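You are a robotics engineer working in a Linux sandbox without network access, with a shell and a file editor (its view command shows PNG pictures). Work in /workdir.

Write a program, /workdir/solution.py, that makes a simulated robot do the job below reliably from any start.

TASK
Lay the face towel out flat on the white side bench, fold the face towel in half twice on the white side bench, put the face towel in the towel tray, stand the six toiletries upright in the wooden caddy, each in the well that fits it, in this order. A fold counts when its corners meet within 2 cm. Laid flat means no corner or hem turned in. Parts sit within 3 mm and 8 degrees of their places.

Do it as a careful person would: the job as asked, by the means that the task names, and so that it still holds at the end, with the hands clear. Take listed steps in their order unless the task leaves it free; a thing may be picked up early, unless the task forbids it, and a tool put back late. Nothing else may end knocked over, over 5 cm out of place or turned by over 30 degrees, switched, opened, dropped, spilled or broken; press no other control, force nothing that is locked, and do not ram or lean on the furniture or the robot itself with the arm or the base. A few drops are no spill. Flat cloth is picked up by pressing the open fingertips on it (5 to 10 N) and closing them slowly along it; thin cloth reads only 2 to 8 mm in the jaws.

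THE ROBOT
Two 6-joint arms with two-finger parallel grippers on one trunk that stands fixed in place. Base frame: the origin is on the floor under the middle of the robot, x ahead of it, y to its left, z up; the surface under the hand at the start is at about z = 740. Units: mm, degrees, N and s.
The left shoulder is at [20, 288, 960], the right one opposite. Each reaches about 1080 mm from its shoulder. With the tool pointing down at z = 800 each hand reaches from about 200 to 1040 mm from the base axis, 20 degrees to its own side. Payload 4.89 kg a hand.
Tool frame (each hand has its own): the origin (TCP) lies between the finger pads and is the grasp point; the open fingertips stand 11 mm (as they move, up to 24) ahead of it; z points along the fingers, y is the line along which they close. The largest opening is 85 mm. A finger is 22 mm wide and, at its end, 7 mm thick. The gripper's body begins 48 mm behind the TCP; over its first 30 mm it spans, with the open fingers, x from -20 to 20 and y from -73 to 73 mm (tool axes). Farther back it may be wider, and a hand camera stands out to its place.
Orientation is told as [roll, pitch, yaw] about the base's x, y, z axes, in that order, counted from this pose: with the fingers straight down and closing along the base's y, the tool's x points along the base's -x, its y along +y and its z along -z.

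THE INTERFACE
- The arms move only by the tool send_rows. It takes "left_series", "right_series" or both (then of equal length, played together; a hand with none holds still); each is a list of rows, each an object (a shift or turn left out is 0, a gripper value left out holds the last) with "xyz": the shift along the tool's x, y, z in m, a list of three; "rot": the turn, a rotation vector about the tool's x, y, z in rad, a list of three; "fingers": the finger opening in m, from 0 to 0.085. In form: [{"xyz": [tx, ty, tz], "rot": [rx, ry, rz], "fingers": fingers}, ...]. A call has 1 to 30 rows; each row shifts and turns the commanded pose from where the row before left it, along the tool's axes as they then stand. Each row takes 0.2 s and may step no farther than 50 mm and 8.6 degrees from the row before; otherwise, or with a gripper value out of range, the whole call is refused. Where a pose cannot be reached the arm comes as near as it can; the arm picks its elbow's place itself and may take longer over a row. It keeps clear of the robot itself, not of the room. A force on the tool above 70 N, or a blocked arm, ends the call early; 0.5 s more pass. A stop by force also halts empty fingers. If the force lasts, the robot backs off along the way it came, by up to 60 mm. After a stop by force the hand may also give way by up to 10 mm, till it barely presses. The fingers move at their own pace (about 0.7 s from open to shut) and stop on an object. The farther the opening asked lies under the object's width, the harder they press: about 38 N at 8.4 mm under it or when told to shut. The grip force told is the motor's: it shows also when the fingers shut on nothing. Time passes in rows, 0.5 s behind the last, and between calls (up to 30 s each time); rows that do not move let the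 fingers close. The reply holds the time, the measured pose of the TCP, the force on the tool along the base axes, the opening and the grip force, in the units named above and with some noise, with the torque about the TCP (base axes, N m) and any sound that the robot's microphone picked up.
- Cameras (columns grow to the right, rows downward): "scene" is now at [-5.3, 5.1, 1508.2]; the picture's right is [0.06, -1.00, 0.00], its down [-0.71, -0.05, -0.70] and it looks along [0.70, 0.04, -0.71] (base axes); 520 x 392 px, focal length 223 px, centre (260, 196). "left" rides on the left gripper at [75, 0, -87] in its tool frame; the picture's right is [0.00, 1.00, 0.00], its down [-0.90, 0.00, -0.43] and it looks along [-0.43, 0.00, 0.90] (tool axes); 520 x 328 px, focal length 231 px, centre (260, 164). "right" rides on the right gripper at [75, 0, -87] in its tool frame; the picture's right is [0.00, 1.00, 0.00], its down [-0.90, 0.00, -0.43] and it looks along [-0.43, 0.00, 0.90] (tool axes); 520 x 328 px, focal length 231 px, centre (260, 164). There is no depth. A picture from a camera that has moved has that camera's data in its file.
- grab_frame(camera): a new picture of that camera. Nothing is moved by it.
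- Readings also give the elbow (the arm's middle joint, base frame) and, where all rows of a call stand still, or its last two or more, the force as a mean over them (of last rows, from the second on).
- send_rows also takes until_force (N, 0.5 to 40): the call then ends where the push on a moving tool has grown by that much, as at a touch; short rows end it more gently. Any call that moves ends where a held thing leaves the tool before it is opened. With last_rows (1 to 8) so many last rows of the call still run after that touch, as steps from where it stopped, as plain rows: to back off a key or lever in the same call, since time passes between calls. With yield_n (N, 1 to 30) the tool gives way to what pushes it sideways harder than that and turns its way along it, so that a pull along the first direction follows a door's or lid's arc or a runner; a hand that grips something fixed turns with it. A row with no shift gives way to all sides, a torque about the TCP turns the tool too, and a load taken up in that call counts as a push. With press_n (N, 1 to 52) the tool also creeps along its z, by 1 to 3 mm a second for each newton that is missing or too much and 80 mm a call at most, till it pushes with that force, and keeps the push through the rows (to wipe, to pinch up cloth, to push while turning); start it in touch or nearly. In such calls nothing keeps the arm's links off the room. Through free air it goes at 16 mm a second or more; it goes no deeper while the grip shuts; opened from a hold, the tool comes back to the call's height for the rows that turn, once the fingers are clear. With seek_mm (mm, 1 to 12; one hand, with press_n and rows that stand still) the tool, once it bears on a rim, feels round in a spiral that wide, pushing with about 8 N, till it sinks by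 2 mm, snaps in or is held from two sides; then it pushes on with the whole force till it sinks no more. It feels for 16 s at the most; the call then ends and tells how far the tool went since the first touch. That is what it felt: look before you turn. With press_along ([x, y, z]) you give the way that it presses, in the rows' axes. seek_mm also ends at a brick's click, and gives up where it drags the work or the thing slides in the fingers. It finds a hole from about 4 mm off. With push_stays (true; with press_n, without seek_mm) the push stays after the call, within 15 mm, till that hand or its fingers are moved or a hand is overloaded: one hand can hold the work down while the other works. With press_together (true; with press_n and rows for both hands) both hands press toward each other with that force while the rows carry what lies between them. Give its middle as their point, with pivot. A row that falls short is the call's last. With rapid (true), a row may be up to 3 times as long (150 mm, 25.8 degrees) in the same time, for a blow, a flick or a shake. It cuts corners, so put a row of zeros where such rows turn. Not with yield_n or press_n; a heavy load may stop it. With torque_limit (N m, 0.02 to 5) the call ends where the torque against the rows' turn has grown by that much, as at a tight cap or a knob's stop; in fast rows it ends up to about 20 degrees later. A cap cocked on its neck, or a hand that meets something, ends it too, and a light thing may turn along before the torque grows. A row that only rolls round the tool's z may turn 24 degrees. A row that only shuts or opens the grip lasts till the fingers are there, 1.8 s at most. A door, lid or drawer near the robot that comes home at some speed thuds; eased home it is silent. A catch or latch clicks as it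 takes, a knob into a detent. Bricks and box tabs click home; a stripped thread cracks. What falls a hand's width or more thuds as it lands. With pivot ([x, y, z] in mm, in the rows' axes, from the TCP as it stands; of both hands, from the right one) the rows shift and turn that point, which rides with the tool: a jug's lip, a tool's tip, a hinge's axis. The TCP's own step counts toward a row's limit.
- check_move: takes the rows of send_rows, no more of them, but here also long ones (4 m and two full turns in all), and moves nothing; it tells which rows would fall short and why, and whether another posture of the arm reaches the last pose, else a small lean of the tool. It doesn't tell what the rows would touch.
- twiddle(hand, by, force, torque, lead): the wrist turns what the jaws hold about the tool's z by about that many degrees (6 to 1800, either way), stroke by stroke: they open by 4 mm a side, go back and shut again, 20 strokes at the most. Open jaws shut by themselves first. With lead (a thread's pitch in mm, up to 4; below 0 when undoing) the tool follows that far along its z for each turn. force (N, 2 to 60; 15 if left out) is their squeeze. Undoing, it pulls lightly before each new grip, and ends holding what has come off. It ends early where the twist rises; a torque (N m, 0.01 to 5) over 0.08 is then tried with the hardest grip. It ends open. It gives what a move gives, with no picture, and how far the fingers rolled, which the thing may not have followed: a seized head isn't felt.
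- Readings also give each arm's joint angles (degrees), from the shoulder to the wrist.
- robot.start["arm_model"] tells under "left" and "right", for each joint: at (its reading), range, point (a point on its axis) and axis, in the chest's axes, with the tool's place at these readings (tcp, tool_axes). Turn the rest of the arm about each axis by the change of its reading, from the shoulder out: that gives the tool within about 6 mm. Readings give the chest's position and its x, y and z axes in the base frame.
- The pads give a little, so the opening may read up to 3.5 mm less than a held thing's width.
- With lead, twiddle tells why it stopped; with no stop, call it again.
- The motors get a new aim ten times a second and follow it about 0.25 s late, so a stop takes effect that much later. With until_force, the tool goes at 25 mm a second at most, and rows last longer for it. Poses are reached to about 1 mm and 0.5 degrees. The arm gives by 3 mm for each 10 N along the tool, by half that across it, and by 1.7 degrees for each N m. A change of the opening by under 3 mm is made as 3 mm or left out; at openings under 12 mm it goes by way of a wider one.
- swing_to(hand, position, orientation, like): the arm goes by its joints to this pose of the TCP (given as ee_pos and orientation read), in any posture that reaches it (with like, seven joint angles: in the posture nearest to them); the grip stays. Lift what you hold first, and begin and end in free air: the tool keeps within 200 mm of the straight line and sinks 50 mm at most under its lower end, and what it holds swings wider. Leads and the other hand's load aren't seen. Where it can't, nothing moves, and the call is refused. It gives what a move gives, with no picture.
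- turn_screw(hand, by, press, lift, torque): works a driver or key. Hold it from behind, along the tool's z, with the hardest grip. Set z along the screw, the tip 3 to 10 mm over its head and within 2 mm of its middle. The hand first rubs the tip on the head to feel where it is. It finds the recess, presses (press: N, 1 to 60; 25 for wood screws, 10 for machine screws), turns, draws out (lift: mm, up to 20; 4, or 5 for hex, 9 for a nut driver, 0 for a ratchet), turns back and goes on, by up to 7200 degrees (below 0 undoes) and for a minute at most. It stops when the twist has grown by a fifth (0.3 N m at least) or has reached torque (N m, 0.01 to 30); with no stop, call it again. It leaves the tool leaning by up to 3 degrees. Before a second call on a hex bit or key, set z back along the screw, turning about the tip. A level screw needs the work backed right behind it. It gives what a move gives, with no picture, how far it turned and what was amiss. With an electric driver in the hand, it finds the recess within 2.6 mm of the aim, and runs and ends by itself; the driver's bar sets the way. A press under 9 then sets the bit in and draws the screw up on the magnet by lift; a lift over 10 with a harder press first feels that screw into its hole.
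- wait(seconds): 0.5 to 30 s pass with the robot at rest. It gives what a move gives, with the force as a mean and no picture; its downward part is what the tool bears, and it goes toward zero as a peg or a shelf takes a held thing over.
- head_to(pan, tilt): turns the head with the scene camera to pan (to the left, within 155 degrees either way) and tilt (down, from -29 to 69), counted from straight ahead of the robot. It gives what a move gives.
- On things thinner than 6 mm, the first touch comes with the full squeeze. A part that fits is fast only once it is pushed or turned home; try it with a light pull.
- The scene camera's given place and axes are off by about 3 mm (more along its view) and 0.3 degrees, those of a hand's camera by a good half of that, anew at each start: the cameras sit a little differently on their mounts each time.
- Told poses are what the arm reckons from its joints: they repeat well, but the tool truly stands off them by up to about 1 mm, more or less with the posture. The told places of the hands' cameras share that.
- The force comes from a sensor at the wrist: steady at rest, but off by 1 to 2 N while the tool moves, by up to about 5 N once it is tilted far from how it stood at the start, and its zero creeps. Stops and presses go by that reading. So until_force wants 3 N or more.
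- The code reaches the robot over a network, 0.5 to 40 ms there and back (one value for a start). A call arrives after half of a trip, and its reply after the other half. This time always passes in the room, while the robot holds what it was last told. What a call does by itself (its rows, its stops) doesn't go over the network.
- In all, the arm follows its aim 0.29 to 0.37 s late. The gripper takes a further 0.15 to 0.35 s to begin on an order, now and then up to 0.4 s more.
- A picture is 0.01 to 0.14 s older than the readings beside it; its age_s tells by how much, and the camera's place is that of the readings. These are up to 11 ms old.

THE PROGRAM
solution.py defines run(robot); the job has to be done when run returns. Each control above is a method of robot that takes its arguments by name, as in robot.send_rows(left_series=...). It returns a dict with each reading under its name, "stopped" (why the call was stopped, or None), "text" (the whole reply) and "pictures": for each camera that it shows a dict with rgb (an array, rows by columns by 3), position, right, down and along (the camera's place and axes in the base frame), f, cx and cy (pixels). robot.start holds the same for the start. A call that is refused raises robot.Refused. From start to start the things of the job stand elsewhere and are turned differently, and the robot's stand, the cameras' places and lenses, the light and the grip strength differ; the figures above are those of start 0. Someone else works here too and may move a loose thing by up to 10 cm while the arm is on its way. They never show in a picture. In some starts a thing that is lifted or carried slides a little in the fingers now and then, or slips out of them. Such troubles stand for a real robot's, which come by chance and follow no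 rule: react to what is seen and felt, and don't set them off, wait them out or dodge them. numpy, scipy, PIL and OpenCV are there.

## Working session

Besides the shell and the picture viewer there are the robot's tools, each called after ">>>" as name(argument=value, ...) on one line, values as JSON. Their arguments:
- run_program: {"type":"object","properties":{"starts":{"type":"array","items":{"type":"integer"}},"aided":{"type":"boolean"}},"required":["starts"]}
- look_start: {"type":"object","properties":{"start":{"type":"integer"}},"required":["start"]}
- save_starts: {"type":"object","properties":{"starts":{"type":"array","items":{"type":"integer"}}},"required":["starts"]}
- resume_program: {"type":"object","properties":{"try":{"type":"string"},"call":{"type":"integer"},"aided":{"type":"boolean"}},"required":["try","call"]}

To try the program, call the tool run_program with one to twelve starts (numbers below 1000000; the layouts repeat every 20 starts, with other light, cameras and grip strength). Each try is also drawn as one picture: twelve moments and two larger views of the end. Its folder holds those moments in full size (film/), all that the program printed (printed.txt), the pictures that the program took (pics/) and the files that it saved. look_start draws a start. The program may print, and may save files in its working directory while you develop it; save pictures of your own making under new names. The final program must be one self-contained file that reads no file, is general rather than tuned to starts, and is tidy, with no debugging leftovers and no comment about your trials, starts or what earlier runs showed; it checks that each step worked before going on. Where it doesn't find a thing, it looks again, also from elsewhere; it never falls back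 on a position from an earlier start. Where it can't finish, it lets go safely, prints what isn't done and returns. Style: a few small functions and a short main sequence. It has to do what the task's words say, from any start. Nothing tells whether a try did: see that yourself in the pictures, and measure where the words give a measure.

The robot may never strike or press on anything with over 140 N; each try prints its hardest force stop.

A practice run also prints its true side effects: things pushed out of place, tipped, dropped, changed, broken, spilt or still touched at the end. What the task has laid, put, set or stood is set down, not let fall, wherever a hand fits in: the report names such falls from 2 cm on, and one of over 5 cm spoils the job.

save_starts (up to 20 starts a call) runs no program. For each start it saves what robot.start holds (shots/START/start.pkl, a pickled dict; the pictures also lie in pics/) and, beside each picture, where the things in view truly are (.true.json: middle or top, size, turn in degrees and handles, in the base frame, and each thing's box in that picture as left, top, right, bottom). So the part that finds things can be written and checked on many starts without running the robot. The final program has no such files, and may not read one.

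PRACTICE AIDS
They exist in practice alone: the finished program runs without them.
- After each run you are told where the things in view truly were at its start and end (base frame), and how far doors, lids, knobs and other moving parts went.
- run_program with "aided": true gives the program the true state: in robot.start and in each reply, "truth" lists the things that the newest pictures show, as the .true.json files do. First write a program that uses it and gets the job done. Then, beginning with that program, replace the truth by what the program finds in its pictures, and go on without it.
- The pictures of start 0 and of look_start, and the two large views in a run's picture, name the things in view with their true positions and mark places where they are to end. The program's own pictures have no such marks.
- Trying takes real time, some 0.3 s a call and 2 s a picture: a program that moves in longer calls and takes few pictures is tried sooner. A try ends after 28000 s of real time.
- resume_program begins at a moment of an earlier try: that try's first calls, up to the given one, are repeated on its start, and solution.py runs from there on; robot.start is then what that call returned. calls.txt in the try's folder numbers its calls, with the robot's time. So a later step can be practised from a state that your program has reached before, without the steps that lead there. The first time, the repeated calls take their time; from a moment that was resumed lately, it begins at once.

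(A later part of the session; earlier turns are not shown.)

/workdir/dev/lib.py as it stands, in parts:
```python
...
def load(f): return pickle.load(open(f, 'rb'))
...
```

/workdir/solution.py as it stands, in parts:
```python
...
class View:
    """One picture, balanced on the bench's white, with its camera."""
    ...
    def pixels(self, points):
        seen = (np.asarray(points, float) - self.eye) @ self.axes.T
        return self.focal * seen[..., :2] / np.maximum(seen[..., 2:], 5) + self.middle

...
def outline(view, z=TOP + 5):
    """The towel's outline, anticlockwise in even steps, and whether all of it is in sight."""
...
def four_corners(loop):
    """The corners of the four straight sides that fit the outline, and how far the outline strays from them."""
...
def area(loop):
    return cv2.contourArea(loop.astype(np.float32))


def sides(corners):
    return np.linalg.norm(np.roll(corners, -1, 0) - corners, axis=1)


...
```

View /workdir/runs/075_start411/film.png

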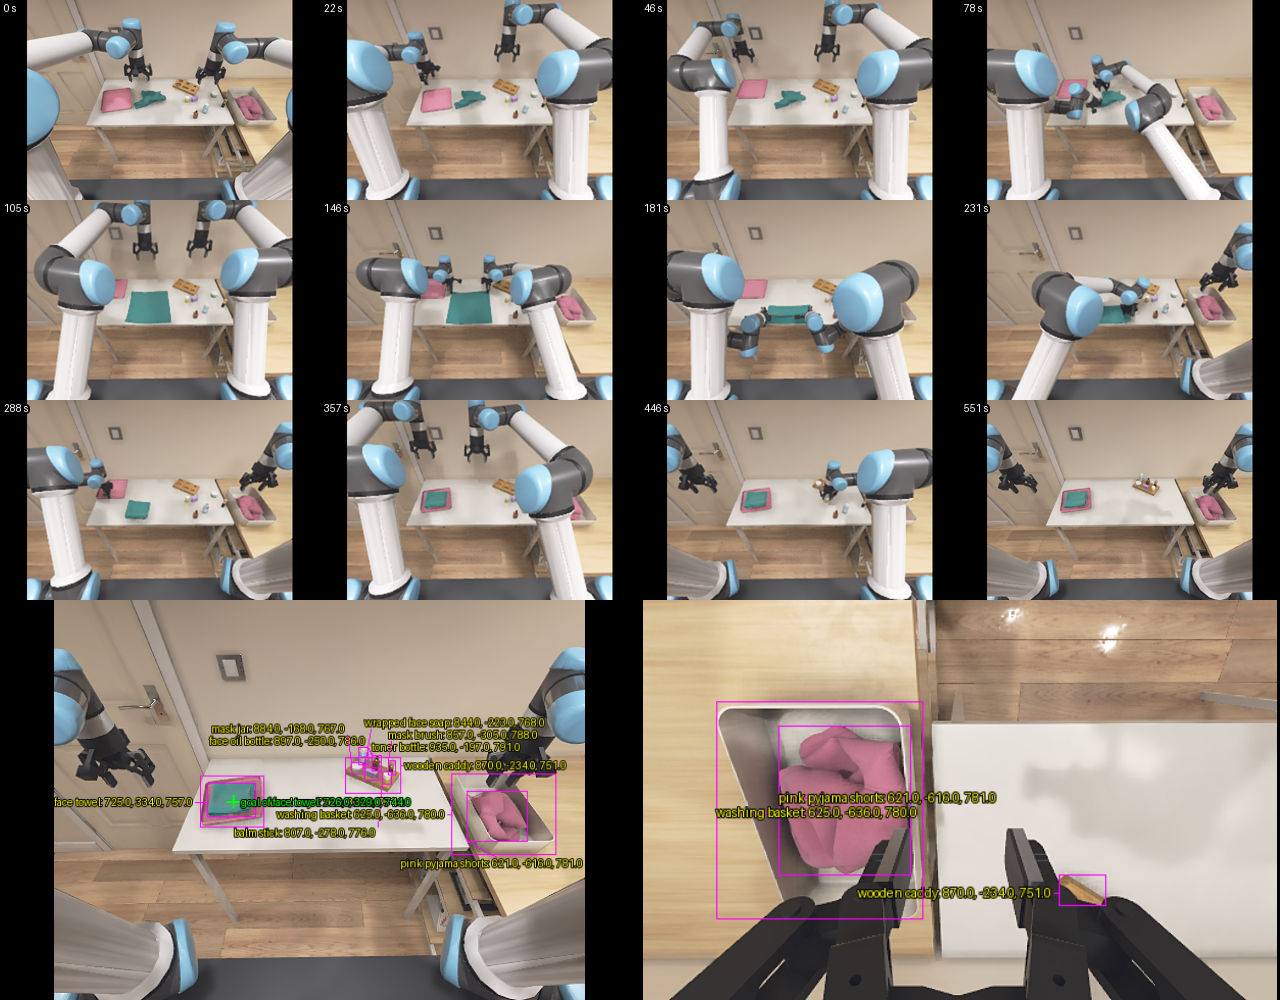

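```bash
cd /workdir; head -5 runs/075_start400/calls.txt | cut -c1-200; for d in runs/075_*; do echo "$d $(wc -l < $d/calls.txt) $(ls $d/pics | wc -l)"; done; cat runs/075_*/calls.txt | sed 's/[0-9.-]\+//g' | sort | uniq -c | sort -rn | head -20 | cut -c1-220; cmp solution.py runs/075_start400/solution.py && echo same
```

```text
1 0.0 s grab_frame
2 1.5 s send_rows
3 1.5 s grab_frame
4 1.6 s grab_frame
5 2.4 s send_rows
runs/075_start400 406 210
runs/075_start401 326 182
runs/075_start402 368 194
runs/075_start403 329 174
runs/075_start404 310 162
runs/075_start405 308 162
runs/075_start406 320 176
runs/075_start407 317 168
runs/075_start408 313 164
runs/075_start409 316 168
runs/075_start410 315 164
runs/075_start411 328 176
   2159   s send_rows
   1014   s grab_frame
    783   s wait
same
```

>>> run_program(starts=[412,413,414,415,416,417,418,419,528,550,642,771])

```text
start 412: the program ran to its end; ended at 497 s after 318 calls; force stops 0; side effects: none; picture: runs/076_start412/film.png
truly, at the start (base frame, mm): face towel middle [768.0, 145.0, 763.0], its own corners [[858.0, 218.0, 745.0], [775.0, 111.0, 744.0], [831.0, 105.0, 747.0], [665.0, 258.0, 743.0]], 23% lying open; white side bench top [797.0, 90.0, 740.0], turned 90.0 degrees; towel tray top [847.0, 381.0, 744.0], turned -87.0 degrees; wooden caddy middle [830.0, -196.0, 751.0], turned -175.0 degrees; toner bottle middle [594.0, -240.0, 782.0], turned -134.0 degrees; face oil bottle middle [736.0, -307.0, 777.0], turned 25.0 degrees; mask brush middle [659.0, -232.0, 779.0], turned -125.0 degrees; mask jar middle [869.0, -315.0, 758.0], turned 54.0 degrees; wrapped face soap middle [647.0, -148.0, 759.0], turned 82.0 degrees; balm stick middle [642.0, -359.0, 767.0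], turned 41.0 degrees; pink pyjama shorts middle [671.0, -516.0, 781.0], its own corners (two of the hem, then the upper outer ends) [[627.0, -501.0, 745.0], [635.0, -612.0, 746.0], [748.0, -616.0, 745.0], [770.0, -487.0, 747.0]], the middle of its top edge [699.0, -582.0, 745.0], 17% lying open; washing basket middle [675.0, -536.0, 780.0], turned -90.0 degrees
truly, at the end (base frame, mm): face towel middle [851.0, 384.0, 757.0], its own corners [[924.0, 302.0, 758.0], [920.0, 310.0, 764.0], [924.0, 308.0, 747.0], [922.0, 305.0, 752.0]], 26% lying open; white side bench top [797.0, 90.0, 740.0], turned 90.0 degrees; towel tray top [850.0, 383.0, 744.0], turned -87.0 degrees; wooden caddy middle [830.0, -196.0, 751.0], turned -175.0 degrees; toner bottle middle [901.0, -220.0, 791.0], turned -170.0 degrees; face oil bottle middle [835.0, -226.0, 786.0], turned 5.0 degrees; mask brush middle [768.0, -232.0, 788.0], turned -155.0 degrees; mask jar middle [890.0, -163.0, 767.0], turned 54.0 degrees; wrapped face soap middle [822.0, -170.0, 768.0], turned 6.0 degrees; balm stick middle [757.0, -175.0, 776.0], turned 116.0 degrees; pink pyjama shorts middle [671.0, -516.0, 781.0], its own corners (two of the hem, then the upper outer ends) [[627.0, -501.0, 745.0], [635.0, -612.0, 746.0], [748.0, -616.0, 745.0], [770.0, -487.0, 747.0]], the middle of its top edge [699.0, -582.0, 745.0], 17% lying open; washing basket middle [675.0, -536.0, 780.0], turned -90.0 degrees
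truly, parts that move: light switch rocker turns from -7 (shut) to 7 (open) degrees: 7 at the start, 7 to 7 on the way, 7 at the end; door lever turns from 0 (shut) to 40 (open) degrees: -0 at the start, -0 to -0 on the way, -0 at the end; brown carton left wall turns from 90 (shut) to 0 (open) degrees: 2 at the start, 2 to 2 on the way, 2 at the end; brown carton left bottom flap turns from 90 (shut) to 0 (open) degrees: 0 at the start, 0 to 0 on the way, 0 at the end; brown carton front bottom flap turns from 90 (shut) to 0 (open) degrees: 0 at the start, 0 to 0 on the way, 0 at the end

start 413: the program ran to its end; ended at 539 s after 335 calls; force stops 0; side effects: none; picture: runs/076_start413/film.png
truly, at the start (base frame, mm): face towel middle [783.0, 87.0, 766.0], its own corners [[856.0, 159.0, 762.0], [789.0, 68.0, 743.0], [851.0, 103.0, 750.0], [661.0, 159.0, 743.0]], 22% lying open; white side bench top [747.0, 40.0, 740.0], turned 90.0 degrees; towel tray top [725.0, 353.0, 744.0], turned -109.0 degrees; wooden caddy middle [825.0, -229.0, 751.0], turned -90.0 degrees; toner bottle middle [688.0, -228.0, 782.0], turned 62.0 degrees; face oil bottle middle [600.0, -281.0, 777.0], turned 65.0 degrees; mask brush middle [956.0, -222.0, 779.0], turned 146.0 degrees; mask jar middle [605.0, -343.0, 758.0], turned 180.0 degrees; wrapped face soap middle [530.0, -280.0, 759.0], turned 174.0 degrees; balm stick middle [618.0, -180.0, 767.0], turned 124.0 degrees; pink pyjama shorts middle [621.0, -566.0, 781.0], its own corners (two of the hem, then the upper outer ends) [[577.0, -551.0, 745.0], [585.0, -662.0, 746.0], [698.0, -666.0, 745.0], [721.0, -537.0, 747.0]], the middle of its top edge [649.0, -632.0, 745.0], 17% lying open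; washing basket middle [625.0, -586.0, 780.0], turned -90.0 degrees; towel tray middle [725.0, 353.0, 751.0], turned -109.0 degrees
truly, at the end (base frame, mm): face towel middle [729.0, 349.0, 756.0], its own corners [[774.0, 252.0, 755.0], [777.0, 252.0, 763.0], [778.0, 261.0, 768.0], [771.0, 255.0, 749.0]], 26% lying open; white side bench top [747.0, 40.0, 740.0], turned 90.0 degrees; towel tray top [725.0, 352.0, 744.0], turned -109.0 degrees; wooden caddy middle [825.0, -229.0, 751.0], turned -90.0 degrees; toner bottle middle [856.0, -161.0, 791.0], turned 103.0 degrees; face oil bottle middle [856.0, -227.0, 786.0], turned -90.0 degrees; mask brush middle [857.0, -294.0, 788.0], turned 146.0 degrees; mask jar middle [799.0, -167.0, 767.0], turned -135.0 degrees; wrapped face soap middle [798.0, -235.0, 768.0], turned -90.0 degrees; balm stick middle [798.0, -301.0, 776.0], turned 124.0 degrees; pink pyjama shorts middle [621.0, -566.0, 781.0], its own corners (two of the hem, then the upper outer ends) [[577.0, -551.0, 745.0], [585.0, -662.0, 746.0], [698.0, -666.0, 745.0], [721.0, -537.0, 747.0]], the middle of its top edge [649.0, -632.0, 745.0], 17% lying open; washing basket middle [625.0, -586.0, 780.0], turned -90.0 degrees; towel tray middle [725.0, 352.0, 751.0], turned -109.0 degrees
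truly, parts that move: brown carton left wall turns from 90 (shut) to 0 (open) degrees: 2 at the start, 2 to 2 on the way, 2 at the end; brown carton left bottom flap turns from 90 (shut) to 0 (open) degrees: 0 at the start, 0 to 0 on the way, 0 at the end; brown carton front bottom flap turns from 90 (shut) to 0 (open) degrees: 0 at the start, 0 to 0 on the way, 0 at the end; brown carton left top flap turns from 90 (shut) to 0 (open) degrees: 0 at the start, 0 to 0 on the way, 0 at the end

start 414: the program ran to its end; ended at 522 s after 329 calls; force stops 0; side effects: none; picture: runs/076_start414/film.png
truly, at the start (base frame, mm): face towel middle [817.0, 44.0, 764.0], its own corners [[901.0, 65.0, 746.0], [819.0, 18.0, 743.0], [881.0, 18.0, 759.0], [727.0, 166.0, 743.0]], 22% lying open; white side bench top [797.0, 40.0, 740.0], turned 90.0 degrees; towel tray top [816.0, 366.0, 744.0], turned -89.0 degrees; wooden caddy middle [895.0, -218.0, 751.0], turned -80.0 degrees; toner bottle middle [762.0, -244.0, 782.0], turned -100.0 degrees; face oil bottle middle [771.0, -170.0, 777.0], turned -4.0 degrees; mask brush middle [728.0, -384.0, 779.0], turned -158.0 degrees; mask jar middle [701.0, -299.0, 758.0], turned -179.0 degrees; wrapped face soap middle [619.0, -339.0, 759.0], turned 43.0 degrees; balm stick middle [617.0, -215.0, 767.0], turned 120.0 degrees
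truly, at the end (base frame, mm): face towel middle [814.0, 367.0, 756.0], its own corners [[877.0, 280.0, 758.0], [885.0, 290.0, 766.0], [880.0, 285.0, 747.0], [882.0, 283.0, 754.0]], 27% lying open; white side bench top [797.0, 40.0, 740.0], turned 90.0 degrees; towel tray top [817.0, 367.0, 744.0], turned -89.0 degrees; wooden caddy middle [895.0, -218.0, 751.0], turned -80.0 degrees; toner bottle middle [913.0, -146.0, 791.0], turned -40.0 degrees; face oil bottle middle [925.0, -210.0, 786.0], turned -80.0 degrees; mask brush middle [936.0, -278.0, 788.0], turned -98.0 degrees; mask jar middle [857.0, -162.0, 767.0], turned -179.0 degrees; wrapped face soap middle [870.0, -229.0, 768.0], turned -80.0 degrees; balm stick middle [881.0, -293.0, 776.0], turned 75.0 degrees; pink pyjama shorts middle [671.0, -566.0, 781.0], its own corners (two of the hem, then the upper outer ends) [[627.0, -551.0, 745.0], [635.0, -662.0, 746.0], [748.0, -666.0, 745.0], [770.0, -537.0, 747.0]], the middle of its top edge [699.0, -632.0, 745.0], 17% lying open; washing basket middle [675.0, -586.0, 780.0], turned -90.0 degrees
truly, parts that move: door lever turns from 0 (shut) to 40 (open) degrees: -0 at the start, -0 to -0 on the way, -0 at the end

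start 415: the program ran to its end; ended at 608 s after 375 calls; force stops 0; side effects: none; picture: runs/076_start415/film.png
truly, at the start (base frame, mm): face towel middle [656.0, 72.0, 765.0], its own corners [[706.0, 187.0, 745.0], [665.0, 50.0, 743.0], [725.0, 85.0, 754.0], [536.0, 151.0, 744.0]], 24% lying open; white side bench top [747.0, 40.0, 740.0], turned 90.0 degrees; towel tray top [776.0, 369.0, 744.0], turned -97.0 degrees; wooden caddy middle [870.0, -306.0, 751.0], turned 95.0 degrees; toner bottle middle [624.0, -200.0, 782.0], turned 151.0 degrees; face oil bottle middle [682.0, -352.0, 777.0], turned -86.0 degrees; mask brush middle [645.0, -307.0, 779.0], turned 174.0 degrees; mask jar middle [596.0, -379.0, 758.0], turned 121.0 degrees; wrapped face soap middle [552.0, -171.0, 759.0], turned -137.0 degrees; balm stick middle [734.0, -323.0, 767.0], turned 119.0 degrees; pink pyjama shorts middle [621.0, -566.0, 781.0], its own corners (two of the hem, then the upper outer ends) [[577.0, -551.0, 745.0], [585.0, -662.0, 746.0], [698.0, -666.0, 745.0], [721.0, -537.0, 747.0]], the middle of its top edge [649.0, -632.0, 745.0], 17% lying open; washing basket middle [625.0, -586.0, 780.0], turned -90.0 degrees; towel tray middle [776.0, 369.0, 751.0], turned -97.0 degrees
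truly, at the end (base frame, mm): face towel middle [782.0, 367.0, 756.0], its own corners [[839.0, 289.0, 768.0], [842.0, 281.0, 747.0], [842.0, 277.0, 752.0], [842.0, 275.0, 762.0]], 26% lying open; white side bench top [747.0, 40.0, 740.0], turned 90.0 degrees; towel tray top [777.0, 369.0, 744.0], turned -98.0 degrees; wooden caddy middle [870.0, -306.0, 751.0], turned 95.0 degrees; toner bottle middle [844.0, -376.0, 791.0], turned 52.0 degrees; face oil bottle middle [839.0, -310.0, 786.0], turned 5.0 degrees; mask brush middle [833.0, -242.0, 788.0], turned -130.0 degrees; mask jar middle [902.0, -364.0, 767.0], turned 122.0 degrees; wrapped face soap middle [896.0, -298.0, 768.0], turned 95.0 degrees; balm stick middle [890.0, -232.0, 776.0], turned 74.0 degrees; pink pyjama shorts middle [621.0, -566.0, 781.0], its own corners (two of the hem, then the upper outer ends) [[577.0, -551.0, 745.0], [585.0, -662.0, 746.0], [698.0, -666.0, 745.0], [721.0, -537.0, 747.0]], the middle of its top edge [649.0, -632.0, 745.0], 17% lying open; washing basket middle [625.0, -586.0, 780.0], turned -90.0 degrees; towel tray middle [777.0, 369.0, 751.0], turned -98.0 degrees
truly, parts that move: light switch rocker turns from -7 (shut) to 7 (open) degrees: 7 at the start, 7 to 7 on the way, 7 at the end; brown carton left top flap turns from 90 (shut) to 0 (open) degrees: 0 at the start, 0 to 0 on the way, 0 at the end; brown carton left wall turns from 90 (shut) to 0 (open) degrees: 2 at the start, 2 to 2 on the way, 2 at the end

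start 416: the program ran to its end; ended at 555 s after 338 calls; force stops 0; side effects: none; picture: runs/076_start416/film.png
truly, at the start (base frame, mm): face towel middle [667.0, -45.0, 763.0], its own corners [[750.0, -23.0, 752.0], [672.0, -71.0, 743.0], [733.0, -68.0, 759.0], [577.0, 77.0, 743.0]], 23% lying open; white side bench top [747.0, -60.0, 740.0], turned 90.0 degrees; towel tray top [713.0, 237.0, 744.0], turned -73.0 degrees; wooden caddy middle [878.0, -317.0, 751.0], turned 40.0 degrees; toner bottle middle [643.0, -311.0, 782.0], turned 112.0 degrees; face oil bottle middle [728.0, -431.0, 777.0], turned -136.0 degrees; mask brush middle [558.0, -457.0, 779.0], turned 3.0 degrees; mask jar middle [558.0, -293.0, 758.0], turned 164.0 degrees; wrapped face soap middle [579.0, -398.0, 759.0], turned 168.0 degrees; balm stick middle [714.0, -318.0, 767.0], turned 106.0 degrees; towel tray middle [713.0, 237.0, 751.0], turned -73.0 degrees; pink pyjama shorts middle [621.0, -666.0, 781.0], its own corners (two of the hem, then the upper outer ends) [[577.0, -651.0, 745.0], [585.0, -762.0, 746.0], [698.0, -766.0, 745.0], [720.0, -637.0, 747.0]], the middle of its top edge [649.0, -732.0, 745.0], 17% lying open; washing basket middle [625.0, -686.0, 780.0], turned -90.0 degrees
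truly, at the end (base frame, mm): face towel middle [720.0, 240.0, 756.0], its own corners [[810.0, 190.0, 767.0], [812.0, 180.0, 761.0], [808.0, 182.0, 752.0], [811.0, 187.0, 748.0]], 27% lying open; white side bench top [747.0, -60.0, 740.0], turned 90.0 degrees; towel tray top [715.0, 237.0, 744.0], turned -73.0 degrees; wooden caddy middle [878.0, -317.0, 751.0], turned 40.0 degrees; toner bottle middle [807.0, -337.0, 791.0], turned 97.0 degrees; face oil bottle middle [857.0, -295.0, 786.0], turned -140.0 degrees; mask brush middle [910.0, -251.0, 788.0], turned 3.0 degrees; mask jar middle [849.0, -378.0, 767.0], turned 167.0 degrees; wrapped face soap middle [901.0, -334.0, 768.0], turned -140.0 degrees; balm stick middle [951.0, -292.0, 776.0], turned 106.0 degrees; pink pyjama shorts middle [621.0, -666.0, 781.0], its own corners (two of the hem, then the upper outer ends) [[577.0, -651.0, 745.0], [585.0, -762.0, 746.0], [698.0, -766.0, 745.0], [720.0, -637.0, 747.0]], the middle of its top edge [649.0, -732.0, 745.0], 17% lying open; washing basket middle [625.0, -686.0, 780.0], turned -90.0 degrees; towel tray middle [715.0, 237.0, 751.0], turned -73.0 degrees
truly, parts that move: brown carton left top flap turns from 90 (shut) to 0 (open) degrees: 0 at the start, 0 to 0 on the way, 0 at the end; brown carton left wall turns from 90 (shut) to 0 (open) degrees: 2 at the start, 2 to 2 on the way, 2 at the end; brown carton left bottom flap turns from 90 (shut) to 0 (open) degrees: 0 at the start, 0 to 0 on the way, 0 at the end

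start 417: the program ran to its end; ended at 614 s after 365 calls; force stops 0; side effects: none; picture: runs/076_start417/film.png
truly, at the start (base frame, mm): face towel middle [743.0, 132.0, 764.0], its own corners [[825.0, 162.0, 745.0], [747.0, 110.0, 743.0], [808.0, 108.0, 769.0], [648.0, 248.0, 744.0]], 22% lying open; white side bench top [797.0, 90.0, 740.0], turned 90.0 degrees; towel tray top [814.0, 395.0, 744.0], turned -64.0 degrees; wooden caddy middle [903.0, -137.0, 751.0], turned -150.0 degrees; toner bottle middle [677.0, -150.0, 782.0], turned -148.0 degrees; face oil bottle middle [659.0, -360.0, 777.0], turned 102.0 degrees; mask brush middle [598.0, -128.0, 779.0], turned 133.0 degrees; mask jar middle [724.0, -230.0, 758.0], turned -33.0 degrees; wrapped face soap middle [611.0, -227.0, 759.0], turned -50.0 degrees; balm stick middle [856.0, -289.0, 767.0], turned 136.0 degrees; pink pyjama shorts middle [671.0, -516.0, 781.0], its own corners (two of the hem, then the upper outer ends) [[627.0, -501.0, 745.0], [635.0, -612.0, 746.0], [748.0, -616.0, 745.0], [770.0, -487.0, 747.0]], the middle of its top edge [699.0, -582.0, 745.0], 17% lying open; washing basket middle [675.0, -536.0, 780.0], turned -90.0 degrees; towel tray middle [814.0, 395.0, 751.0], turned -64.0 degrees
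truly, at the end (base frame, mm): face towel middle [817.0, 397.0, 756.0], its own corners [[919.0, 364.0, 752.0], [916.0, 360.0, 747.0], [915.0, 366.0, 765.0], [912.0, 349.0, 753.0]], 27% lying open; white side bench top [797.0, 90.0, 740.0], turned 90.0 degrees; towel tray top [816.0, 395.0, 744.0], turned -64.0 degrees; wooden caddy middle [903.0, -137.0, 751.0], turned -150.0 degrees; toner bottle middle [978.0, -129.0, 791.0], turned -178.0 degrees; face oil bottle middle [921.0, -162.0, 786.0], turned -150.0 degrees; mask brush middle [862.0, -196.0, 788.0], turned 118.0 degrees; mask jar middle [944.0, -82.0, 767.0], turned -18.0 degrees; wrapped face soap middle [885.0, -115.0, 768.0], turned 30.0 degrees; balm stick middle [828.0, -150.0, 776.0], turned 136.0 degrees; pink pyjama shorts middle [671.0, -516.0, 781.0], its own corners (two of the hem, then the upper outer ends) [[627.0, -501.0, 745.0], [635.0, -612.0, 746.0], [748.0, -616.0, 745.0], [770.0, -487.0, 747.0]], the middle of its top edge [699.0, -582.0, 745.0], 17% lying open; washing basket middle [675.0, -536.0, 780.0], turned -90.0 degrees; towel tray middle [816.0, 395.0, 751.0], turned -64.0 degrees
truly, parts that move: door lever turns from 0 (shut) to 40 (open) degrees: -0 at the start, -0 to -0 on the way, -0 at the end; brown carton left wall turns from 90 (shut) to 0 (open) degrees: 2 at the start, 2 to 2 on the way, 2 at the end; brown carton left bottom flap turns from 90 (shut) to 0 (open) degrees: 0 at the start, 0 to 0 on the way, 0 at the end; brown carton front bottom flap turns from 90 (shut) to 0 (open) degrees: 0 at the start, 0 to 0 on the way, 0 at the end

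start 418: the program ran to its end; ended at 504 s after 320 calls; force stops 0; side effects: none; picture: runs/076_start418/film.png
truly, at the start (base frame, mm): face towel middle [734.0, 118.0, 763.0], its own corners [[817.0, 192.0, 747.0], [747.0, 86.0, 743.0], [802.0, 85.0, 753.0], [619.0, 216.0, 743.0]], 24% lying open; white side bench top [747.0, 40.0, 740.0], turned 90.0 degrees; towel tray top [741.0, 335.0, 744.0], turned -107.0 degrees; wooden caddy middle [853.0, -195.0, 751.0], turned -89.0 degrees; toner bottle middle [576.0, -263.0, 782.0], turned -118.0 degrees; face oil bottle middle [857.0, -362.0, 777.0], turned 58.0 degrees; mask brush middle [594.0, -417.0, 779.0], turned -173.0 degrees; mask jar middle [723.0, -282.0, 758.0], turned -76.0 degrees; wrapped face soap middle [557.0, -186.0, 759.0], turned 59.0 degrees; balm stick middle [663.0, -403.0, 767.0], turned -156.0 degrees; pink pyjama shorts middle [621.0, -566.0, 781.0], its own corners (two of the hem, then the upper outer ends) [[577.0, -551.0, 745.0], [585.0, -662.0, 746.0], [698.0, -666.0, 745.0], [721.0, -537.0, 747.0]], the middle of its top edge [649.0, -632.0, 745.0], 17% lying open; towel tray middle [741.0, 335.0, 751.0], turned -107.0 degrees; washing basket middle [625.0, -586.0, 780.0], turned -90.0 degrees
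truly, at the end (base frame, mm): face towel middle [746.0, 338.0, 756.0], its own corners [[791.0, 235.0, 756.0], [781.0, 246.0, 766.0], [789.0, 247.0, 747.0], [788.0, 238.0, 751.0]], 27% lying open; white side bench top [747.0, 40.0, 740.0], turned 90.0 degrees; towel tray top [741.0, 336.0, 744.0], turned -106.0 degrees; wooden caddy middle [853.0, -195.0, 751.0], turned -89.0 degrees; toner bottle middle [884.0, -126.0, 791.0], turned -73.0 degrees; face oil bottle middle [884.0, -192.0, 786.0], turned 91.0 degrees; mask brush middle [886.0, -260.0, 788.0], turned -54.0 degrees; mask jar middle [826.0, -133.0, 767.0], turned -77.0 degrees; wrapped face soap middle [826.0, -201.0, 768.0], turned -89.0 degrees; balm stick middle [827.0, -268.0, 776.0], turned -36.0 degrees; pink pyjama shorts middle [621.0, -566.0, 781.0], its own corners (two of the hem, then the upper outer ends) [[577.0, -551.0, 745.0], [585.0, -662.0, 746.0], [698.0, -666.0, 745.0], [721.0, -537.0, 747.0]], the middle of its top edge [649.0, -632.0, 745.0], 17% lying open; washing basket middle [625.0, -586.0, 780.0], turned -90.0 degrees; towel tray middle [741.0, 336.0, 751.0], turned -106.0 degrees
truly, parts that move: brown carton left wall turns from 90 (shut) to 0 (open) degrees: 2 at the start, 2 to 2 on the way, 2 at the end; brown carton left bottom flap turns from 90 (shut) to 0 (open) degrees: 0 at the start, 0 to 0 on the way, 0 at the end; brown carton front bottom flap turns from 90 (shut) to 0 (open) degrees: 0 at the start, 0 to 0 on the way, 0 at the end

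start 419: the program ran to its end; ended at 523 s after 317 calls; force stops 0; side effects: none; picture: runs/076_start419/film.png
truly, at the start (base frame, mm): face towel middle [765.0, 71.0, 765.0], its own corners [[869.0, 120.0, 744.0], [766.0, 39.0, 743.0], [812.0, 10.0, 749.0], [678.0, 178.0, 770.0]], 23% lying open; white side bench top [747.0, 40.0, 740.0], turned 90.0 degrees; towel tray top [777.0, 300.0, 744.0], turned -85.0 degrees; wooden caddy middle [828.0, -260.0, 751.0], turned -90.0 degrees; toner bottle middle [782.0, -404.0, 782.0], turned 18.0 degrees; face oil bottle middle [663.0, -301.0, 777.0], turned -178.0 degrees; mask brush middle [933.0, -290.0, 779.0], turned -51.0 degrees; mask jar middle [571.0, -351.0, 758.0], turned -107.0 degrees; wrapped face soap middle [714.0, -168.0, 759.0], turned -97.0 degrees; balm stick middle [564.0, -221.0, 767.0], turned -25.0 degrees; pink pyjama shorts middle [621.0, -566.0, 781.0], its own corners (two of the hem, then the upper outer ends) [[577.0, -551.0, 745.0], [585.0, -662.0, 746.0], [698.0, -666.0, 745.0], [721.0, -537.0, 747.0]], the middle of its top edge [649.0, -632.0, 745.0], 17% lying open; washing basket middle [625.0, -586.0, 780.0], turned -90.0 degrees; towel tray middle [777.0, 300.0, 751.0], turned -85.0 degrees
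truly, at the end (base frame, mm): face towel middle [782.0, 300.0, 756.0], its own corners [[863.0, 226.0, 759.0], [859.0, 224.0, 763.0], [856.0, 231.0, 770.0], [859.0, 230.0, 748.0]], 26% lying open; white side bench top [747.0, 40.0, 740.0], turned 90.0 degrees; towel tray top [779.0, 300.0, 744.0], turned -85.0 degrees; wooden caddy middle [828.0, -260.0, 751.0], turned -90.0 degrees; toner bottle middle [859.0, -192.0, 791.0], turned 138.0 degrees; face oil bottle middle [859.0, -258.0, 786.0], turned -179.0 degrees; mask brush middle [859.0, -326.0, 788.0], turned -6.0 degrees; mask jar middle [801.0, -198.0, 767.0], turned -107.0 degrees; wrapped face soap middle [801.0, -266.0, 768.0], turned -90.0 degrees; balm stick middle [802.0, -332.0, 776.0], turned 20.0 degrees; pink pyjama shorts middle [621.0, -566.0, 781.0], its own corners (two of the hem, then the upper outer ends) [[577.0, -551.0, 745.0], [585.0, -662.0, 746.0], [698.0, -666.0, 745.0], [721.0, -537.0, 747.0]], the middle of its top edge [649.0, -632.0, 745.0], 17% lying open; washing basket middle [625.0, -586.0, 780.0], turned -90.0 degrees; towel tray middle [779.0, 300.0, 751.0], turned -85.0 degrees
truly, parts that move: light switch rocker turns from -7 (shut) to 7 (open) degrees: 7 at the start, 7 to 7 on the way, 7 at the end; brown carton left wall turns from 90 (shut) to 0 (open) degrees: 2 at the start, 2 to 2 on the way, 2 at the end

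start 528: the program ran to its end; ended at 528 s after 317 calls; force stops 0; side effects: none; picture: runs/076_start528/film.png
truly, at the start (base frame, mm): face towel middle [775.0, 135.0, 766.0], its own corners [[825.0, 199.0, 778.0], [783.0, 115.0, 743.0], [836.0, 153.0, 764.0], [658.0, 213.0, 744.0]], 23% lying open; white side bench top [798.0, 90.0, 740.0], turned 90.0 degrees; towel tray top [718.0, 363.0, 744.0], turned -86.0 degrees; wooden caddy middle [902.0, -191.0, 751.0], turned 33.0 degrees; toner bottle middle [655.0, -235.0, 782.0], turned 24.0 degrees; face oil bottle middle [752.0, -140.0, 777.0], turned 67.0 degrees; mask brush middle [595.0, -255.0, 779.0], turned -64.0 degrees; mask jar middle [658.0, -133.0, 758.0], turned -148.0 degrees; wrapped face soap middle [729.0, -235.0, 759.0], turned -87.0 degrees; balm stick middle [588.0, -201.0, 767.0], turned 93.0 degrees; towel tray middle [718.0, 363.0, 751.0], turned -86.0 degrees; pink pyjama shorts middle [671.0, -516.0, 781.0], its own corners (two of the hem, then the upper outer ends) [[627.0, -501.0, 745.0], [635.0, -612.0, 746.0], [748.0, -616.0, 745.0], [770.0, -487.0, 747.0]], the middle of its top edge [699.0, -582.0, 745.0], 17% lying open; washing basket middle [675.0, -536.0, 780.0], turned -90.0 degrees
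truly, at the end (base frame, mm): face towel middle [724.0, 362.0, 756.0], its own corners [[799.0, 291.0, 753.0], [805.0, 290.0, 763.0], [804.0, 299.0, 768.0], [803.0, 290.0, 748.0]], 27% lying open; white side bench top [798.0, 90.0, 740.0], turned 90.0 degrees; towel tray top [720.0, 363.0, 744.0], turned -86.0 degrees; wooden caddy middle [902.0, -191.0, 751.0], turned 33.0 degrees; toner bottle middle [828.0, -202.0, 791.0], turned 9.0 degrees; face oil bottle middle [884.0, -166.0, 786.0], turned 123.0 degrees; mask brush middle [940.0, -128.0, 788.0], turned -65.0 degrees; mask jar middle [865.0, -247.0, 767.0], turned -148.0 degrees; wrapped face soap middle [922.0, -210.0, 768.0], turned 33.0 degrees; balm stick middle [976.0, -175.0, 776.0], turned 123.0 degrees; pink pyjama shorts middle [671.0, -516.0, 781.0], its own corners (two of the hem, then the upper outer ends) [[627.0, -501.0, 745.0], [635.0, -612.0, 746.0], [748.0, -616.0, 745.0], [770.0, -487.0, 747.0]], the middle of its top edge [699.0, -582.0, 745.0], 17% lying open; washing basket middle [675.0, -536.0, 780.0], turned -90.0 degrees; towel tray middle [720.0, 363.0, 751.0], turned -86.0 degrees
truly, parts that move: light switch rocker turns from -7 (shut) to 7 (open) degrees: 7 at the start, 7 to 7 on the way, 7 at the end; brown carton left top flap turns from 90 (shut) to 0 (open) degrees: 0 at the start, 0 to 0 on the way, 0 at the end; brown carton left wall turns from 90 (shut) to 0 (open) degrees: 2 at the start, 2 to 2 on the way, 2 at the end

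start 550: the program ran to its end; ended at 559 s after 326 calls; force stops 0; side effects: none; picture: runs/076_start550/film.png
truly, at the start (base frame, mm): face towel middle [755.0, -46.0, 762.0], its own corners [[835.0, 39.0, 744.0], [767.0, -82.0, 743.0], [831.0, -65.0, 751.0], [647.0, 58.0, 743.0]], 24% lying open; white side bench top [848.0, -60.0, 740.0], turned 90.0 degrees; towel tray top [842.0, 270.0, 744.0], turned -88.0 degrees; wooden caddy middle [968.0, -467.0, 751.0], turned 4.0 degrees; toner bottle middle [734.0, -399.0, 782.0], turned -139.0 degrees; face oil bottle middle [786.0, -501.0, 777.0], turned -141.0 degrees; mask brush middle [792.0, -250.0, 779.0], turned 4.0 degrees; mask jar middle [998.0, -251.0, 758.0], turned -150.0 degrees; wrapped face soap middle [650.0, -478.0, 759.0], turned 25.0 degrees; balm stick middle [721.0, -255.0, 767.0], turned 110.0 degrees; towel tray middle [842.0, 270.0, 751.0], turned -88.0 degrees
truly, at the end (base frame, mm): face towel middle [838.0, 270.0, 756.0], its own corners [[903.0, 180.0, 758.0], [898.0, 191.0, 768.0], [901.0, 186.0, 747.0], [906.0, 185.0, 752.0]], 26% lying open; white side bench top [848.0, -60.0, 740.0], turned 90.0 degrees; towel tray top [842.0, 269.0, 744.0], turned -88.0 degrees; wooden caddy middle [968.0, -467.0, 751.0], turned 4.0 degrees; toner bottle middle [897.0, -441.0, 791.0], turned 177.0 degrees; face oil bottle middle [964.0, -436.0, 786.0], turned -86.0 degrees; mask brush middle [1031.0, -431.0, 788.0], turned 5.0 degrees; mask jar middle [908.0, -498.0, 767.0], turned -150.0 degrees; wrapped face soap middle [975.0, -493.0, 768.0], turned 4.0 degrees; balm stick middle [1041.0, -490.0, 776.0], turned 110.0 degrees; pink pyjama shorts middle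 [721.0, -666.0, 781.0], its own corners (two of the hem, then the upper outer ends) [[677.0, -651.0, 745.0], [685.0, -762.0, 746.0], [798.0, -766.0, 745.0], [821.0, -637.0, 747.0]], the middle of its top edge [750.0, -732.0, 745.0], 17% lying open; washing basket middle [725.0, -686.0, 780.0], turned -90.0 degrees
truly, parts that move: door lever turns from 0 (shut) to 40 (open) degrees: -0 at the start, -0 to -0 on the way, -0 at the end; brown carton left top flap turns from 90 (shut) to 0 (open) degrees: 0 at the start, 0 to 0 on the way, 0 at the end; brown carton left wall turns from 90 (shut) to 0 (open) degrees: 2 at the start, 2 to 2 on the way, 2 at the end; brown carton left bottom flap turns from 90 (shut) to 0 (open) degrees: 0 at the start, 0 to 0 on the way, 0 at the end

start 642: the program ran to its end; ended at 499 s after 306 calls; force stops 0; side effects: none; picture: runs/076_start642/film.png
truly, at the start (base frame, mm): face towel middle [673.0, 178.0, 763.0], its own corners [[779.0, 213.0, 745.0], [672.0, 140.0, 742.0], [728.0, 100.0, 743.0], [589.0, 313.0, 743.0]], 25% lying open; white side bench top [748.0, 140.0, 740.0], turned 90.0 degrees; towel tray top [778.0, 455.0, 744.0], turned -93.0 degrees; wooden caddy middle [822.0, -114.0, 751.0], turned -1.0 degrees; toner bottle middle [638.0, -86.0, 782.0], turned 65.0 degrees; face oil bottle middle [556.0, -306.0, 777.0], turned 68.0 degrees; mask brush middle [609.0, -277.0, 779.0], turned -56.0 degrees; mask jar middle [659.0, -193.0, 758.0], turned -21.0 degrees; wrapped face soap middle [884.0, -232.0, 759.0], turned -162.0 degrees; balm stick middle [538.0, -173.0, 767.0], turned 66.0 degrees; pink pyjama shorts middle [621.0, -466.0, 781.0], its own corners (two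 of the hem, then the upper outer ends) [[577.0, -451.0, 745.0], [585.0, -562.0, 746.0], [698.0, -566.0, 745.0], [720.0, -437.0, 747.0]], the middle of its top edge [649.0, -532.0, 745.0], 17% lying open; washing basket middle [625.0, -486.0, 780.0], turned -90.0 degrees; towel tray middle [778.0, 455.0, 751.0], turned -93.0 degrees
truly, at the end (base frame, mm): face towel middle [782.0, 455.0, 756.0], its own corners [[847.0, 365.0, 757.0], [845.0, 367.0, 763.0], [845.0, 376.0, 770.0], [843.0, 373.0, 749.0]], 26% lying open; white side bench top [748.0, 140.0, 740.0], turned 90.0 degrees; towel tray top [777.0, 456.0, 744.0], turned -93.0 degrees; wooden caddy middle [822.0, -114.0, 751.0], turned -1.0 degrees; toner bottle middle [755.0, -82.0, 791.0], turned 20.0 degrees; face oil bottle middle [820.0, -83.0, 786.0], turned 179.0 degrees; mask brush middle [888.0, -84.0, 788.0], turned -87.0 degrees; mask jar middle [760.0, -140.0, 767.0], turned -21.0 degrees; wrapped face soap middle [827.0, -141.0, 768.0], turned 179.0 degrees; balm stick middle [892.0, -142.0, 776.0], turned 66.0 degrees; pink pyjama shorts middle [621.0, -466.0, 781.0], its own corners (two of the hem, then the upper outer ends) [[577.0, -451.0, 745.0], [585.0, -562.0, 746.0], [698.0, -566.0, 745.0], [720.0, -437.0, 747.0]], the middle of its top edge [649.0, -532.0, 745.0], 17% lying open; washing basket middle [625.0, -486.0, 780.0], turned -90.0 degrees; towel tray middle [777.0, 456.0, 751.0], turned -93.0 degrees
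truly, parts that move: light switch rocker turns from -7 (shut) to 7 (open) degrees: 7 at the start, 7 to 7 on the way, 7 at the end; door lever turns from 0 (shut) to 40 (open) degrees: -0 at the start, -0 to -0 on the way, -0 at the end; brown carton left wall turns from 90 (shut) to 0 (open) degrees: 2 at the start, 2 to 2 on the way, 2 at the end; brown carton left bottom flap turns from 90 (shut) to 0 (open) degrees: 0 at the start, 0 to 0 on the way, 0 at the end; brown carton left top flap turns from 90 (shut) to 0 (open) degrees: 0 at the start, 0 to 0 on the way, 0 at the end

start 771: the program ran to its end; ended at 537 s after 328 calls; force stops 0; side effects: none; picture: runs/076_start771/film.png
truly, at the start (base frame, mm): face towel middle [734.0, 58.0, 762.0], its own corners [[822.0, 133.0, 745.0], [743.0, 24.0, 744.0], [796.0, 15.0, 752.0], [632.0, 171.0, 743.0]], 24% lying open; white side bench top [748.0, -10.0, 740.0], turned 90.0 degrees; towel tray top [727.0, 327.0, 744.0], turned -80.0 degrees; wooden caddy middle [870.0, -234.0, 751.0], turned -125.0 degrees; toner bottle middle [601.0, -328.0, 782.0], turned -152.0 degrees; face oil bottle middle [555.0, -250.0, 777.0], turned 180.0 degrees; mask brush middle [650.0, -476.0, 779.0], turned -81.0 degrees; mask jar middle [764.0, -440.0, 758.0], turned -153.0 degrees; wrapped face soap middle [713.0, -275.0, 759.0], turned 115.0 degrees; balm stick middle [704.0, -214.0, 767.0], turned 77.0 degrees; towel tray middle [727.0, 327.0, 751.0], turned -80.0 degrees; pink pyjama shorts middle [621.0, -616.0, 781.0], its own corners (two of the hem, then the upper outer ends) [[577.0, -601.0, 745.0], [585.0, -712.0, 746.0], [698.0, -716.0, 745.0], [721.0, -587.0, 747.0]], the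 middle of its top edge [650.0, -682.0, 745.0], 17% lying open; washing basket middle [625.0, -636.0, 780.0], turned -90.0 degrees
truly, at the end (base frame, mm): face towel middle [725.0, 328.0, 756.0], its own corners [[803.0, 254.0, 760.0], [808.0, 261.0, 756.0], [809.0, 267.0, 747.0], [803.0, 259.0, 770.0]], 27% lying open; white side bench top [748.0, -10.0, 740.0], turned 90.0 degrees; towel tray top [729.0, 328.0, 744.0], turned -80.0 degrees; wooden caddy middle [870.0, -234.0, 751.0], turned -125.0 degrees; toner bottle middle [936.0, -196.0, 791.0], turned -136.0 degrees; face oil bottle middle [897.0, -250.0, 786.0], turned 145.0 degrees; mask brush middle [857.0, -305.0, 788.0], turned 99.0 degrees; mask jar middle [885.0, -167.0, 767.0], turned -150.0 degrees; wrapped face soap middle [844.0, -223.0, 768.0], turned -126.0 degrees; balm stick middle [807.0, -276.0, 776.0], turned 92.0 degrees; pink pyjama shorts middle [621.0, -616.0, 781.0], its own corners (two of the hem, then the upper outer ends) [[577.0, -601.0, 745.0], [585.0, -712.0, 746.0], [698.0, -716.0, 745.0], [721.0, -587.0, 747.0]], the middle of its top edge [650.0, -682.0, 745.0], 17% lying open; washing basket middle [625.0, -636.0, 780.0], turned -90.0 degrees; towel tray middle [729.0, 328.0, 751.0], turned -80.0 degrees
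truly, parts that move: brown carton left wall turns from 90 (shut) to 0 (open) degrees: 2 at the start, 2 to 2 on the way, 2 at the end; brown carton left bottom flap turns from 90 (shut) to 0 (open) degrees: 0 at the start, 0 to 0 on the way, 0 at the end; brown carton front bottom flap turns from 90 (shut) to 0 (open) degrees: 0 at the start, 0 to 0 on the way, 0 at the end
```

```bash
cd /workdir; for d in runs/076_*; do echo -n "[$(cat $d/printed.txt)]"; done; echo; python3 - <<'EOF'
import numpy as np, itertools
R={
412:([[924,302],[920,310],[924,308],[922,305]],(830,-196,-175),[(901,-220,0),(835,-226,5),(768,-232,0),(890,-163,0),(822,-170,6),(757,-175,0)]),
413:([[774,252],[777,252],[778,261],[771,255]],(825,-229,-90),[(856,-161,0),(856,-227,-90),(857,-294,0),(799,-167,0),(798,-235,-90),(798,-301,0)]),
414:([[877,280],[885,290],[880,285],[882,283]],(895,-218,-80),[(913,-146,0),(925,-210,-80),(936,-278,0),(857,-162,0),(870,-229,-80),(881,-293,0)]),
415:([[839,289],[842,281],[842,277],[842,275]],(870,-306,95),[(844,-376,0),(839,-310,5),(833,-242,0),(902,-364,0),(896,-298,95),(890,-232,0)]),
416:([[810,190],[812,180],[808,182],[811,187]],(878,-317,40),[(807,-337,0),(857,-295,-140),(910,-251,0),(849,-378,0),(901,-334,-140),(951,-292,0)]),
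417:([[919,364],[916,360],[915,366],[912,349]],(903,-137,-150),[(978,-129,0),(921,-162,-150),(862,-196,0),(944,-82,0),(885,-115,30),(828,-150,0)]),
418:([[791,235],[781,246],[789,247],[788,238]],(853,-195,-89),[(884,-126,0),(884,-192,91),(886,-260,0),(826,-133,0),(826,-201,-89),(827,-268,0)]),
419:([[863,226],[859,224],[856,231],[859,230]],(828,-260,-90),[(859,-192,0),(859,-258,-179),(859,-326,0),(801,-198,0),(801,-266,-90),(802,-332,0)]),
528:([[799,291],[805,290],[804,299],[803,290]],(902,-191,33),[(828,-202,0),(884,-166,123),(940,-128,0),(865,-247,0),(922,-210,33),(976,-175,0)]),
550:([[903,180],[898,191],[901,186],[906,185]],(968,-467,4),[(897,-441,0),(964,-436,-86),(1031,-431,0),(908,-498,0),(975,-493,4),(1041,-490,0)]),
642:([[847,365],[845,367],[845,376],[843,373]],(822,-114,-1),[(755,-82,0),(820,-83,179),(888,-84,0),(760,-140,0),(827,-141,179),(892,-142,0)]),
771:([[803,254],[808,261],[809,267],[803,259]],(870,-234,-125),[(936,-196,0),(897,-250,145),(857,-305,0),(885,-167,0),(844,-223,-126),(807,-276,0)]),
}
W=[(-68,31),(-2,31),(66,31),(-62,-27),(6,-27),(72,-27)]
for s,(C,(x,y,a),T) in R.items():
    C=np.array(C,float); sp=max(np.linalg.norm(p-q) for p,q in itertools.combinations(C,2))
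    c,n=np.cos(np.radians(a)),np.sin(np.radians(a))
    e=[np.hypot(x+c*u-n*v-t[0],y+n*u+c*v-t[1]) for (u,v),t in zip(W,T)]
    print(s,'corner spread %.1f'%sp,'worst well offset %.1f'%max(e),'twist oil %d soap %d'%((T[1][2]-a+45)%90-45,(T[4][2]-a+90)%180-90))
EOF
ls runs/075_start400/pics | head -8; cat runs/075_start400/pics/$(ls runs/075_start400/pics | grep json | sed -n 3p) | head -c 600
```

```text
[][][][][][][][][][][][]
412 corner spread 8.9 worst well offset 1.2 twist oil 0 soap 1
413 corner spread 9.8 worst well offset 1.4 twist oil 0 soap 0
414 corner spread 12.8 worst well offset 1.1 twist oil 0 soap 0
415 corner spread 14.3 worst well offset 1.4 twist oil 0 soap 0
416 corner spread 10.2 worst well offset 1.4 twist oil 0 soap 0
417 corner spread 17.3 worst well offset 1.8 twist oil 0 soap 0
418 corner spread 14.9 worst well offset 1.3 twist oil 0 soap 0
419 corner spread 8.6 worst well offset 1.0 twist oil 1 soap 0
528 corner spread 9.4 worst well offset 1.2 twist oil 0 soap 0
550 corner spread 12.1 worst well offset 1.3 twist oil 0 soap 0
642 corner spread 11.2 worst well offset 1.5 twist oil 0 soap 0
771 corner spread 14.3 worst well offset 1.7 twist oil 0 soap -1
000_left.json
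000_left.png
000_right.json
000_right.png
000_scene.json
000_scene.png
001_scene.json
001_scene.png
{"position": [-4.5, 0.8, 1509.4], "right": [0.01, -1.0, 0.0], "down": [-0.7036, -0.007, -0.7106], "along": [0.7105, 0.0071, -0.7036], "f": 244.2, "cx": 260.0, "cy": 196.0, "age_s": 0.117}
```

```bash
cd /workdir; cat > dev/f1.py <<'EOF'
import sys, glob, json, numpy as np, cv2
sys.path.insert(0,'/workdir')
import solution as S
def views(run):
    js=sorted(glob.glob(run+'/pics/*.json')); out=[]
    for j in js:
        d=json.load(open(j)); d['rgb']=cv2.imread(j[:-4]+'png')[...,::-1]; out.append((j.split('/')[-1][:-5],d))
    return out
def top(v,rgb,c,half=190,k=0.55):
    n=int(2*half*k); u=(np.arange(n)+.5)/k-half
    P=np.stack([c[0]-u[:,None]+0*u[None],c[1]-u[None]+0*u[:,None],np.full((n,n),745.)],-1)
    px=v.pixels(P).astype(np.float32); return cv2.remap(np.ascontiguousarray(rgb[...,::-1]),px[...,0],px[...,1],cv2.INTER_LINEAR)
flat=[];strip=[]
for run in sorted(glob.glob('runs/07[56]_*')):
    V=views(run); seq=[]; F=T=None; low=0
    for (n,d),(n2,d2) in zip(V,V[1:]):
        if 'left' in n and 'right' in n2 and d['position'][2]>1130 and int(n[:3])>9:
            v=S.View(d,None); loop,_=S.outline(v)
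            if loop is None: continue
            cs,stray=S.four_corners(loop); L=S.sides(cs); a=S.area(loop)/315**2
            seq.append('%.2f'%a); im=top(v,d['rgb'],loop.mean(0)); cv2.putText(im,run[-3:],(2,12),0,.45,(255,0,0))
            if abs(L-315).max()<14 and stray<11: F=im
            if 0.45<a<0.56 and stray<11 and L.max()>300: T=im
    hand=sum('right' in n and d['position'][2]<1050 for n,d in V[-60:])
    print(run[-3:],' '.join(seq),'| flat',F is not None,'strip',T is not None); flat.append(F); strip.append(T)
ims=[i if i is not None else np.zeros((209,209,3),np.uint8) for i in flat+strip]
cv2.imwrite('v/final_check.png',np.vstack([np.hstack(ims[r*8:r*8+8]) for r in range(6)]))
EOF
python3 dev/f1.py
```

```text
400 0.25 0.22 0.75 0.85 0.85 1.00 0.52 0.26 0.26 0.26 0.26 0.25 0.26 0.25 0.26 | flat True strip True
401 0.27 0.24 0.81 1.01 0.51 0.27 0.27 0.27 0.27 0.23 0.27 0.23 0.27 0.11 | flat True strip True
402 0.27 0.27 0.26 0.91 1.02 0.52 0.26 0.26 0.26 0.26 0.24 0.26 0.24 | flat True strip True
403 0.25 0.25 0.87 1.02 0.52 0.26 0.26 0.26 0.26 0.26 0.26 | flat True strip True
404 0.24 0.88 1.03 0.53 0.27 0.26 0.27 0.27 0.22 | flat True strip True
405 0.25 0.24 0.96 1.03 0.52 0.27 0.27 0.26 0.27 0.21 | flat True strip True
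406 0.28 0.23 0.27 0.25 1.00 1.03 0.52 0.28 0.27 0.27 0.27 0.28 | flat True strip True
407 0.26 0.28 0.25 0.95 1.02 0.52 0.26 0.26 0.26 0.26 0.26 | flat True strip True
408 0.23 0.73 1.00 0.51 0.26 0.26 0.26 0.26 0.25 | flat True strip True
409 0.23 0.24 0.70 1.03 0.52 0.27 0.27 0.27 0.27 0.27 | flat True strip True
410 0.25 0.96 1.01 0.51 0.27 0.26 0.26 0.26 0.26 | flat True strip True
411 0.26 0.24 0.96 1.00 0.52 0.51 0.26 0.26 0.26 0.27 0.27 0.26 | flat True strip True
412 0.24 0.23 0.78 0.99 0.50 0.26 0.26 0.25 0.26 0.23 | flat True strip True
413 0.19 0.23 0.21 0.81 1.03 0.52 0.26 0.26 0.26 0.26 0.26 | flat True strip True
414 0.24 0.21 0.68 1.02 0.51 0.27 0.27 0.27 0.27 0.24 | flat True strip True
415 0.28 0.24 0.97 1.02 0.52 0.26 0.26 0.26 0.26 0.23 0.23 | flat True strip True
416 0.23 0.23 0.60 0.82 1.01 0.51 0.26 0.26 0.26 0.26 0.27 | flat True strip True
417 0.23 0.25 0.22 0.71 0.71 0.88 1.00 0.51 0.26 0.26 0.26 0.26 0.26 | flat True strip True
418 0.24 0.26 0.24 0.66 0.99 0.51 0.26 0.26 0.26 0.26 0.26 | flat True strip True
419 0.23 0.24 0.23 0.89 1.00 0.51 0.26 0.25 0.26 0.26 0.26 0.26 | flat True strip True
528 0.25 0.27 0.24 0.24 0.82 1.03 0.52 0.26 0.26 0.26 0.26 0.26 | flat True strip True
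550 0.25 0.91 0.99 1.01 0.52 0.27 0.26 0.26 0.26 0.26 | flat True strip True
642 0.26 0.26 0.87 1.00 0.51 0.26 0.26 0.26 0.27 0.23 | flat True strip True
771 0.26 0.24 0.67 1.03 0.52 0.27 0.27 0.27 0.27 0.27 | flat True strip True
```

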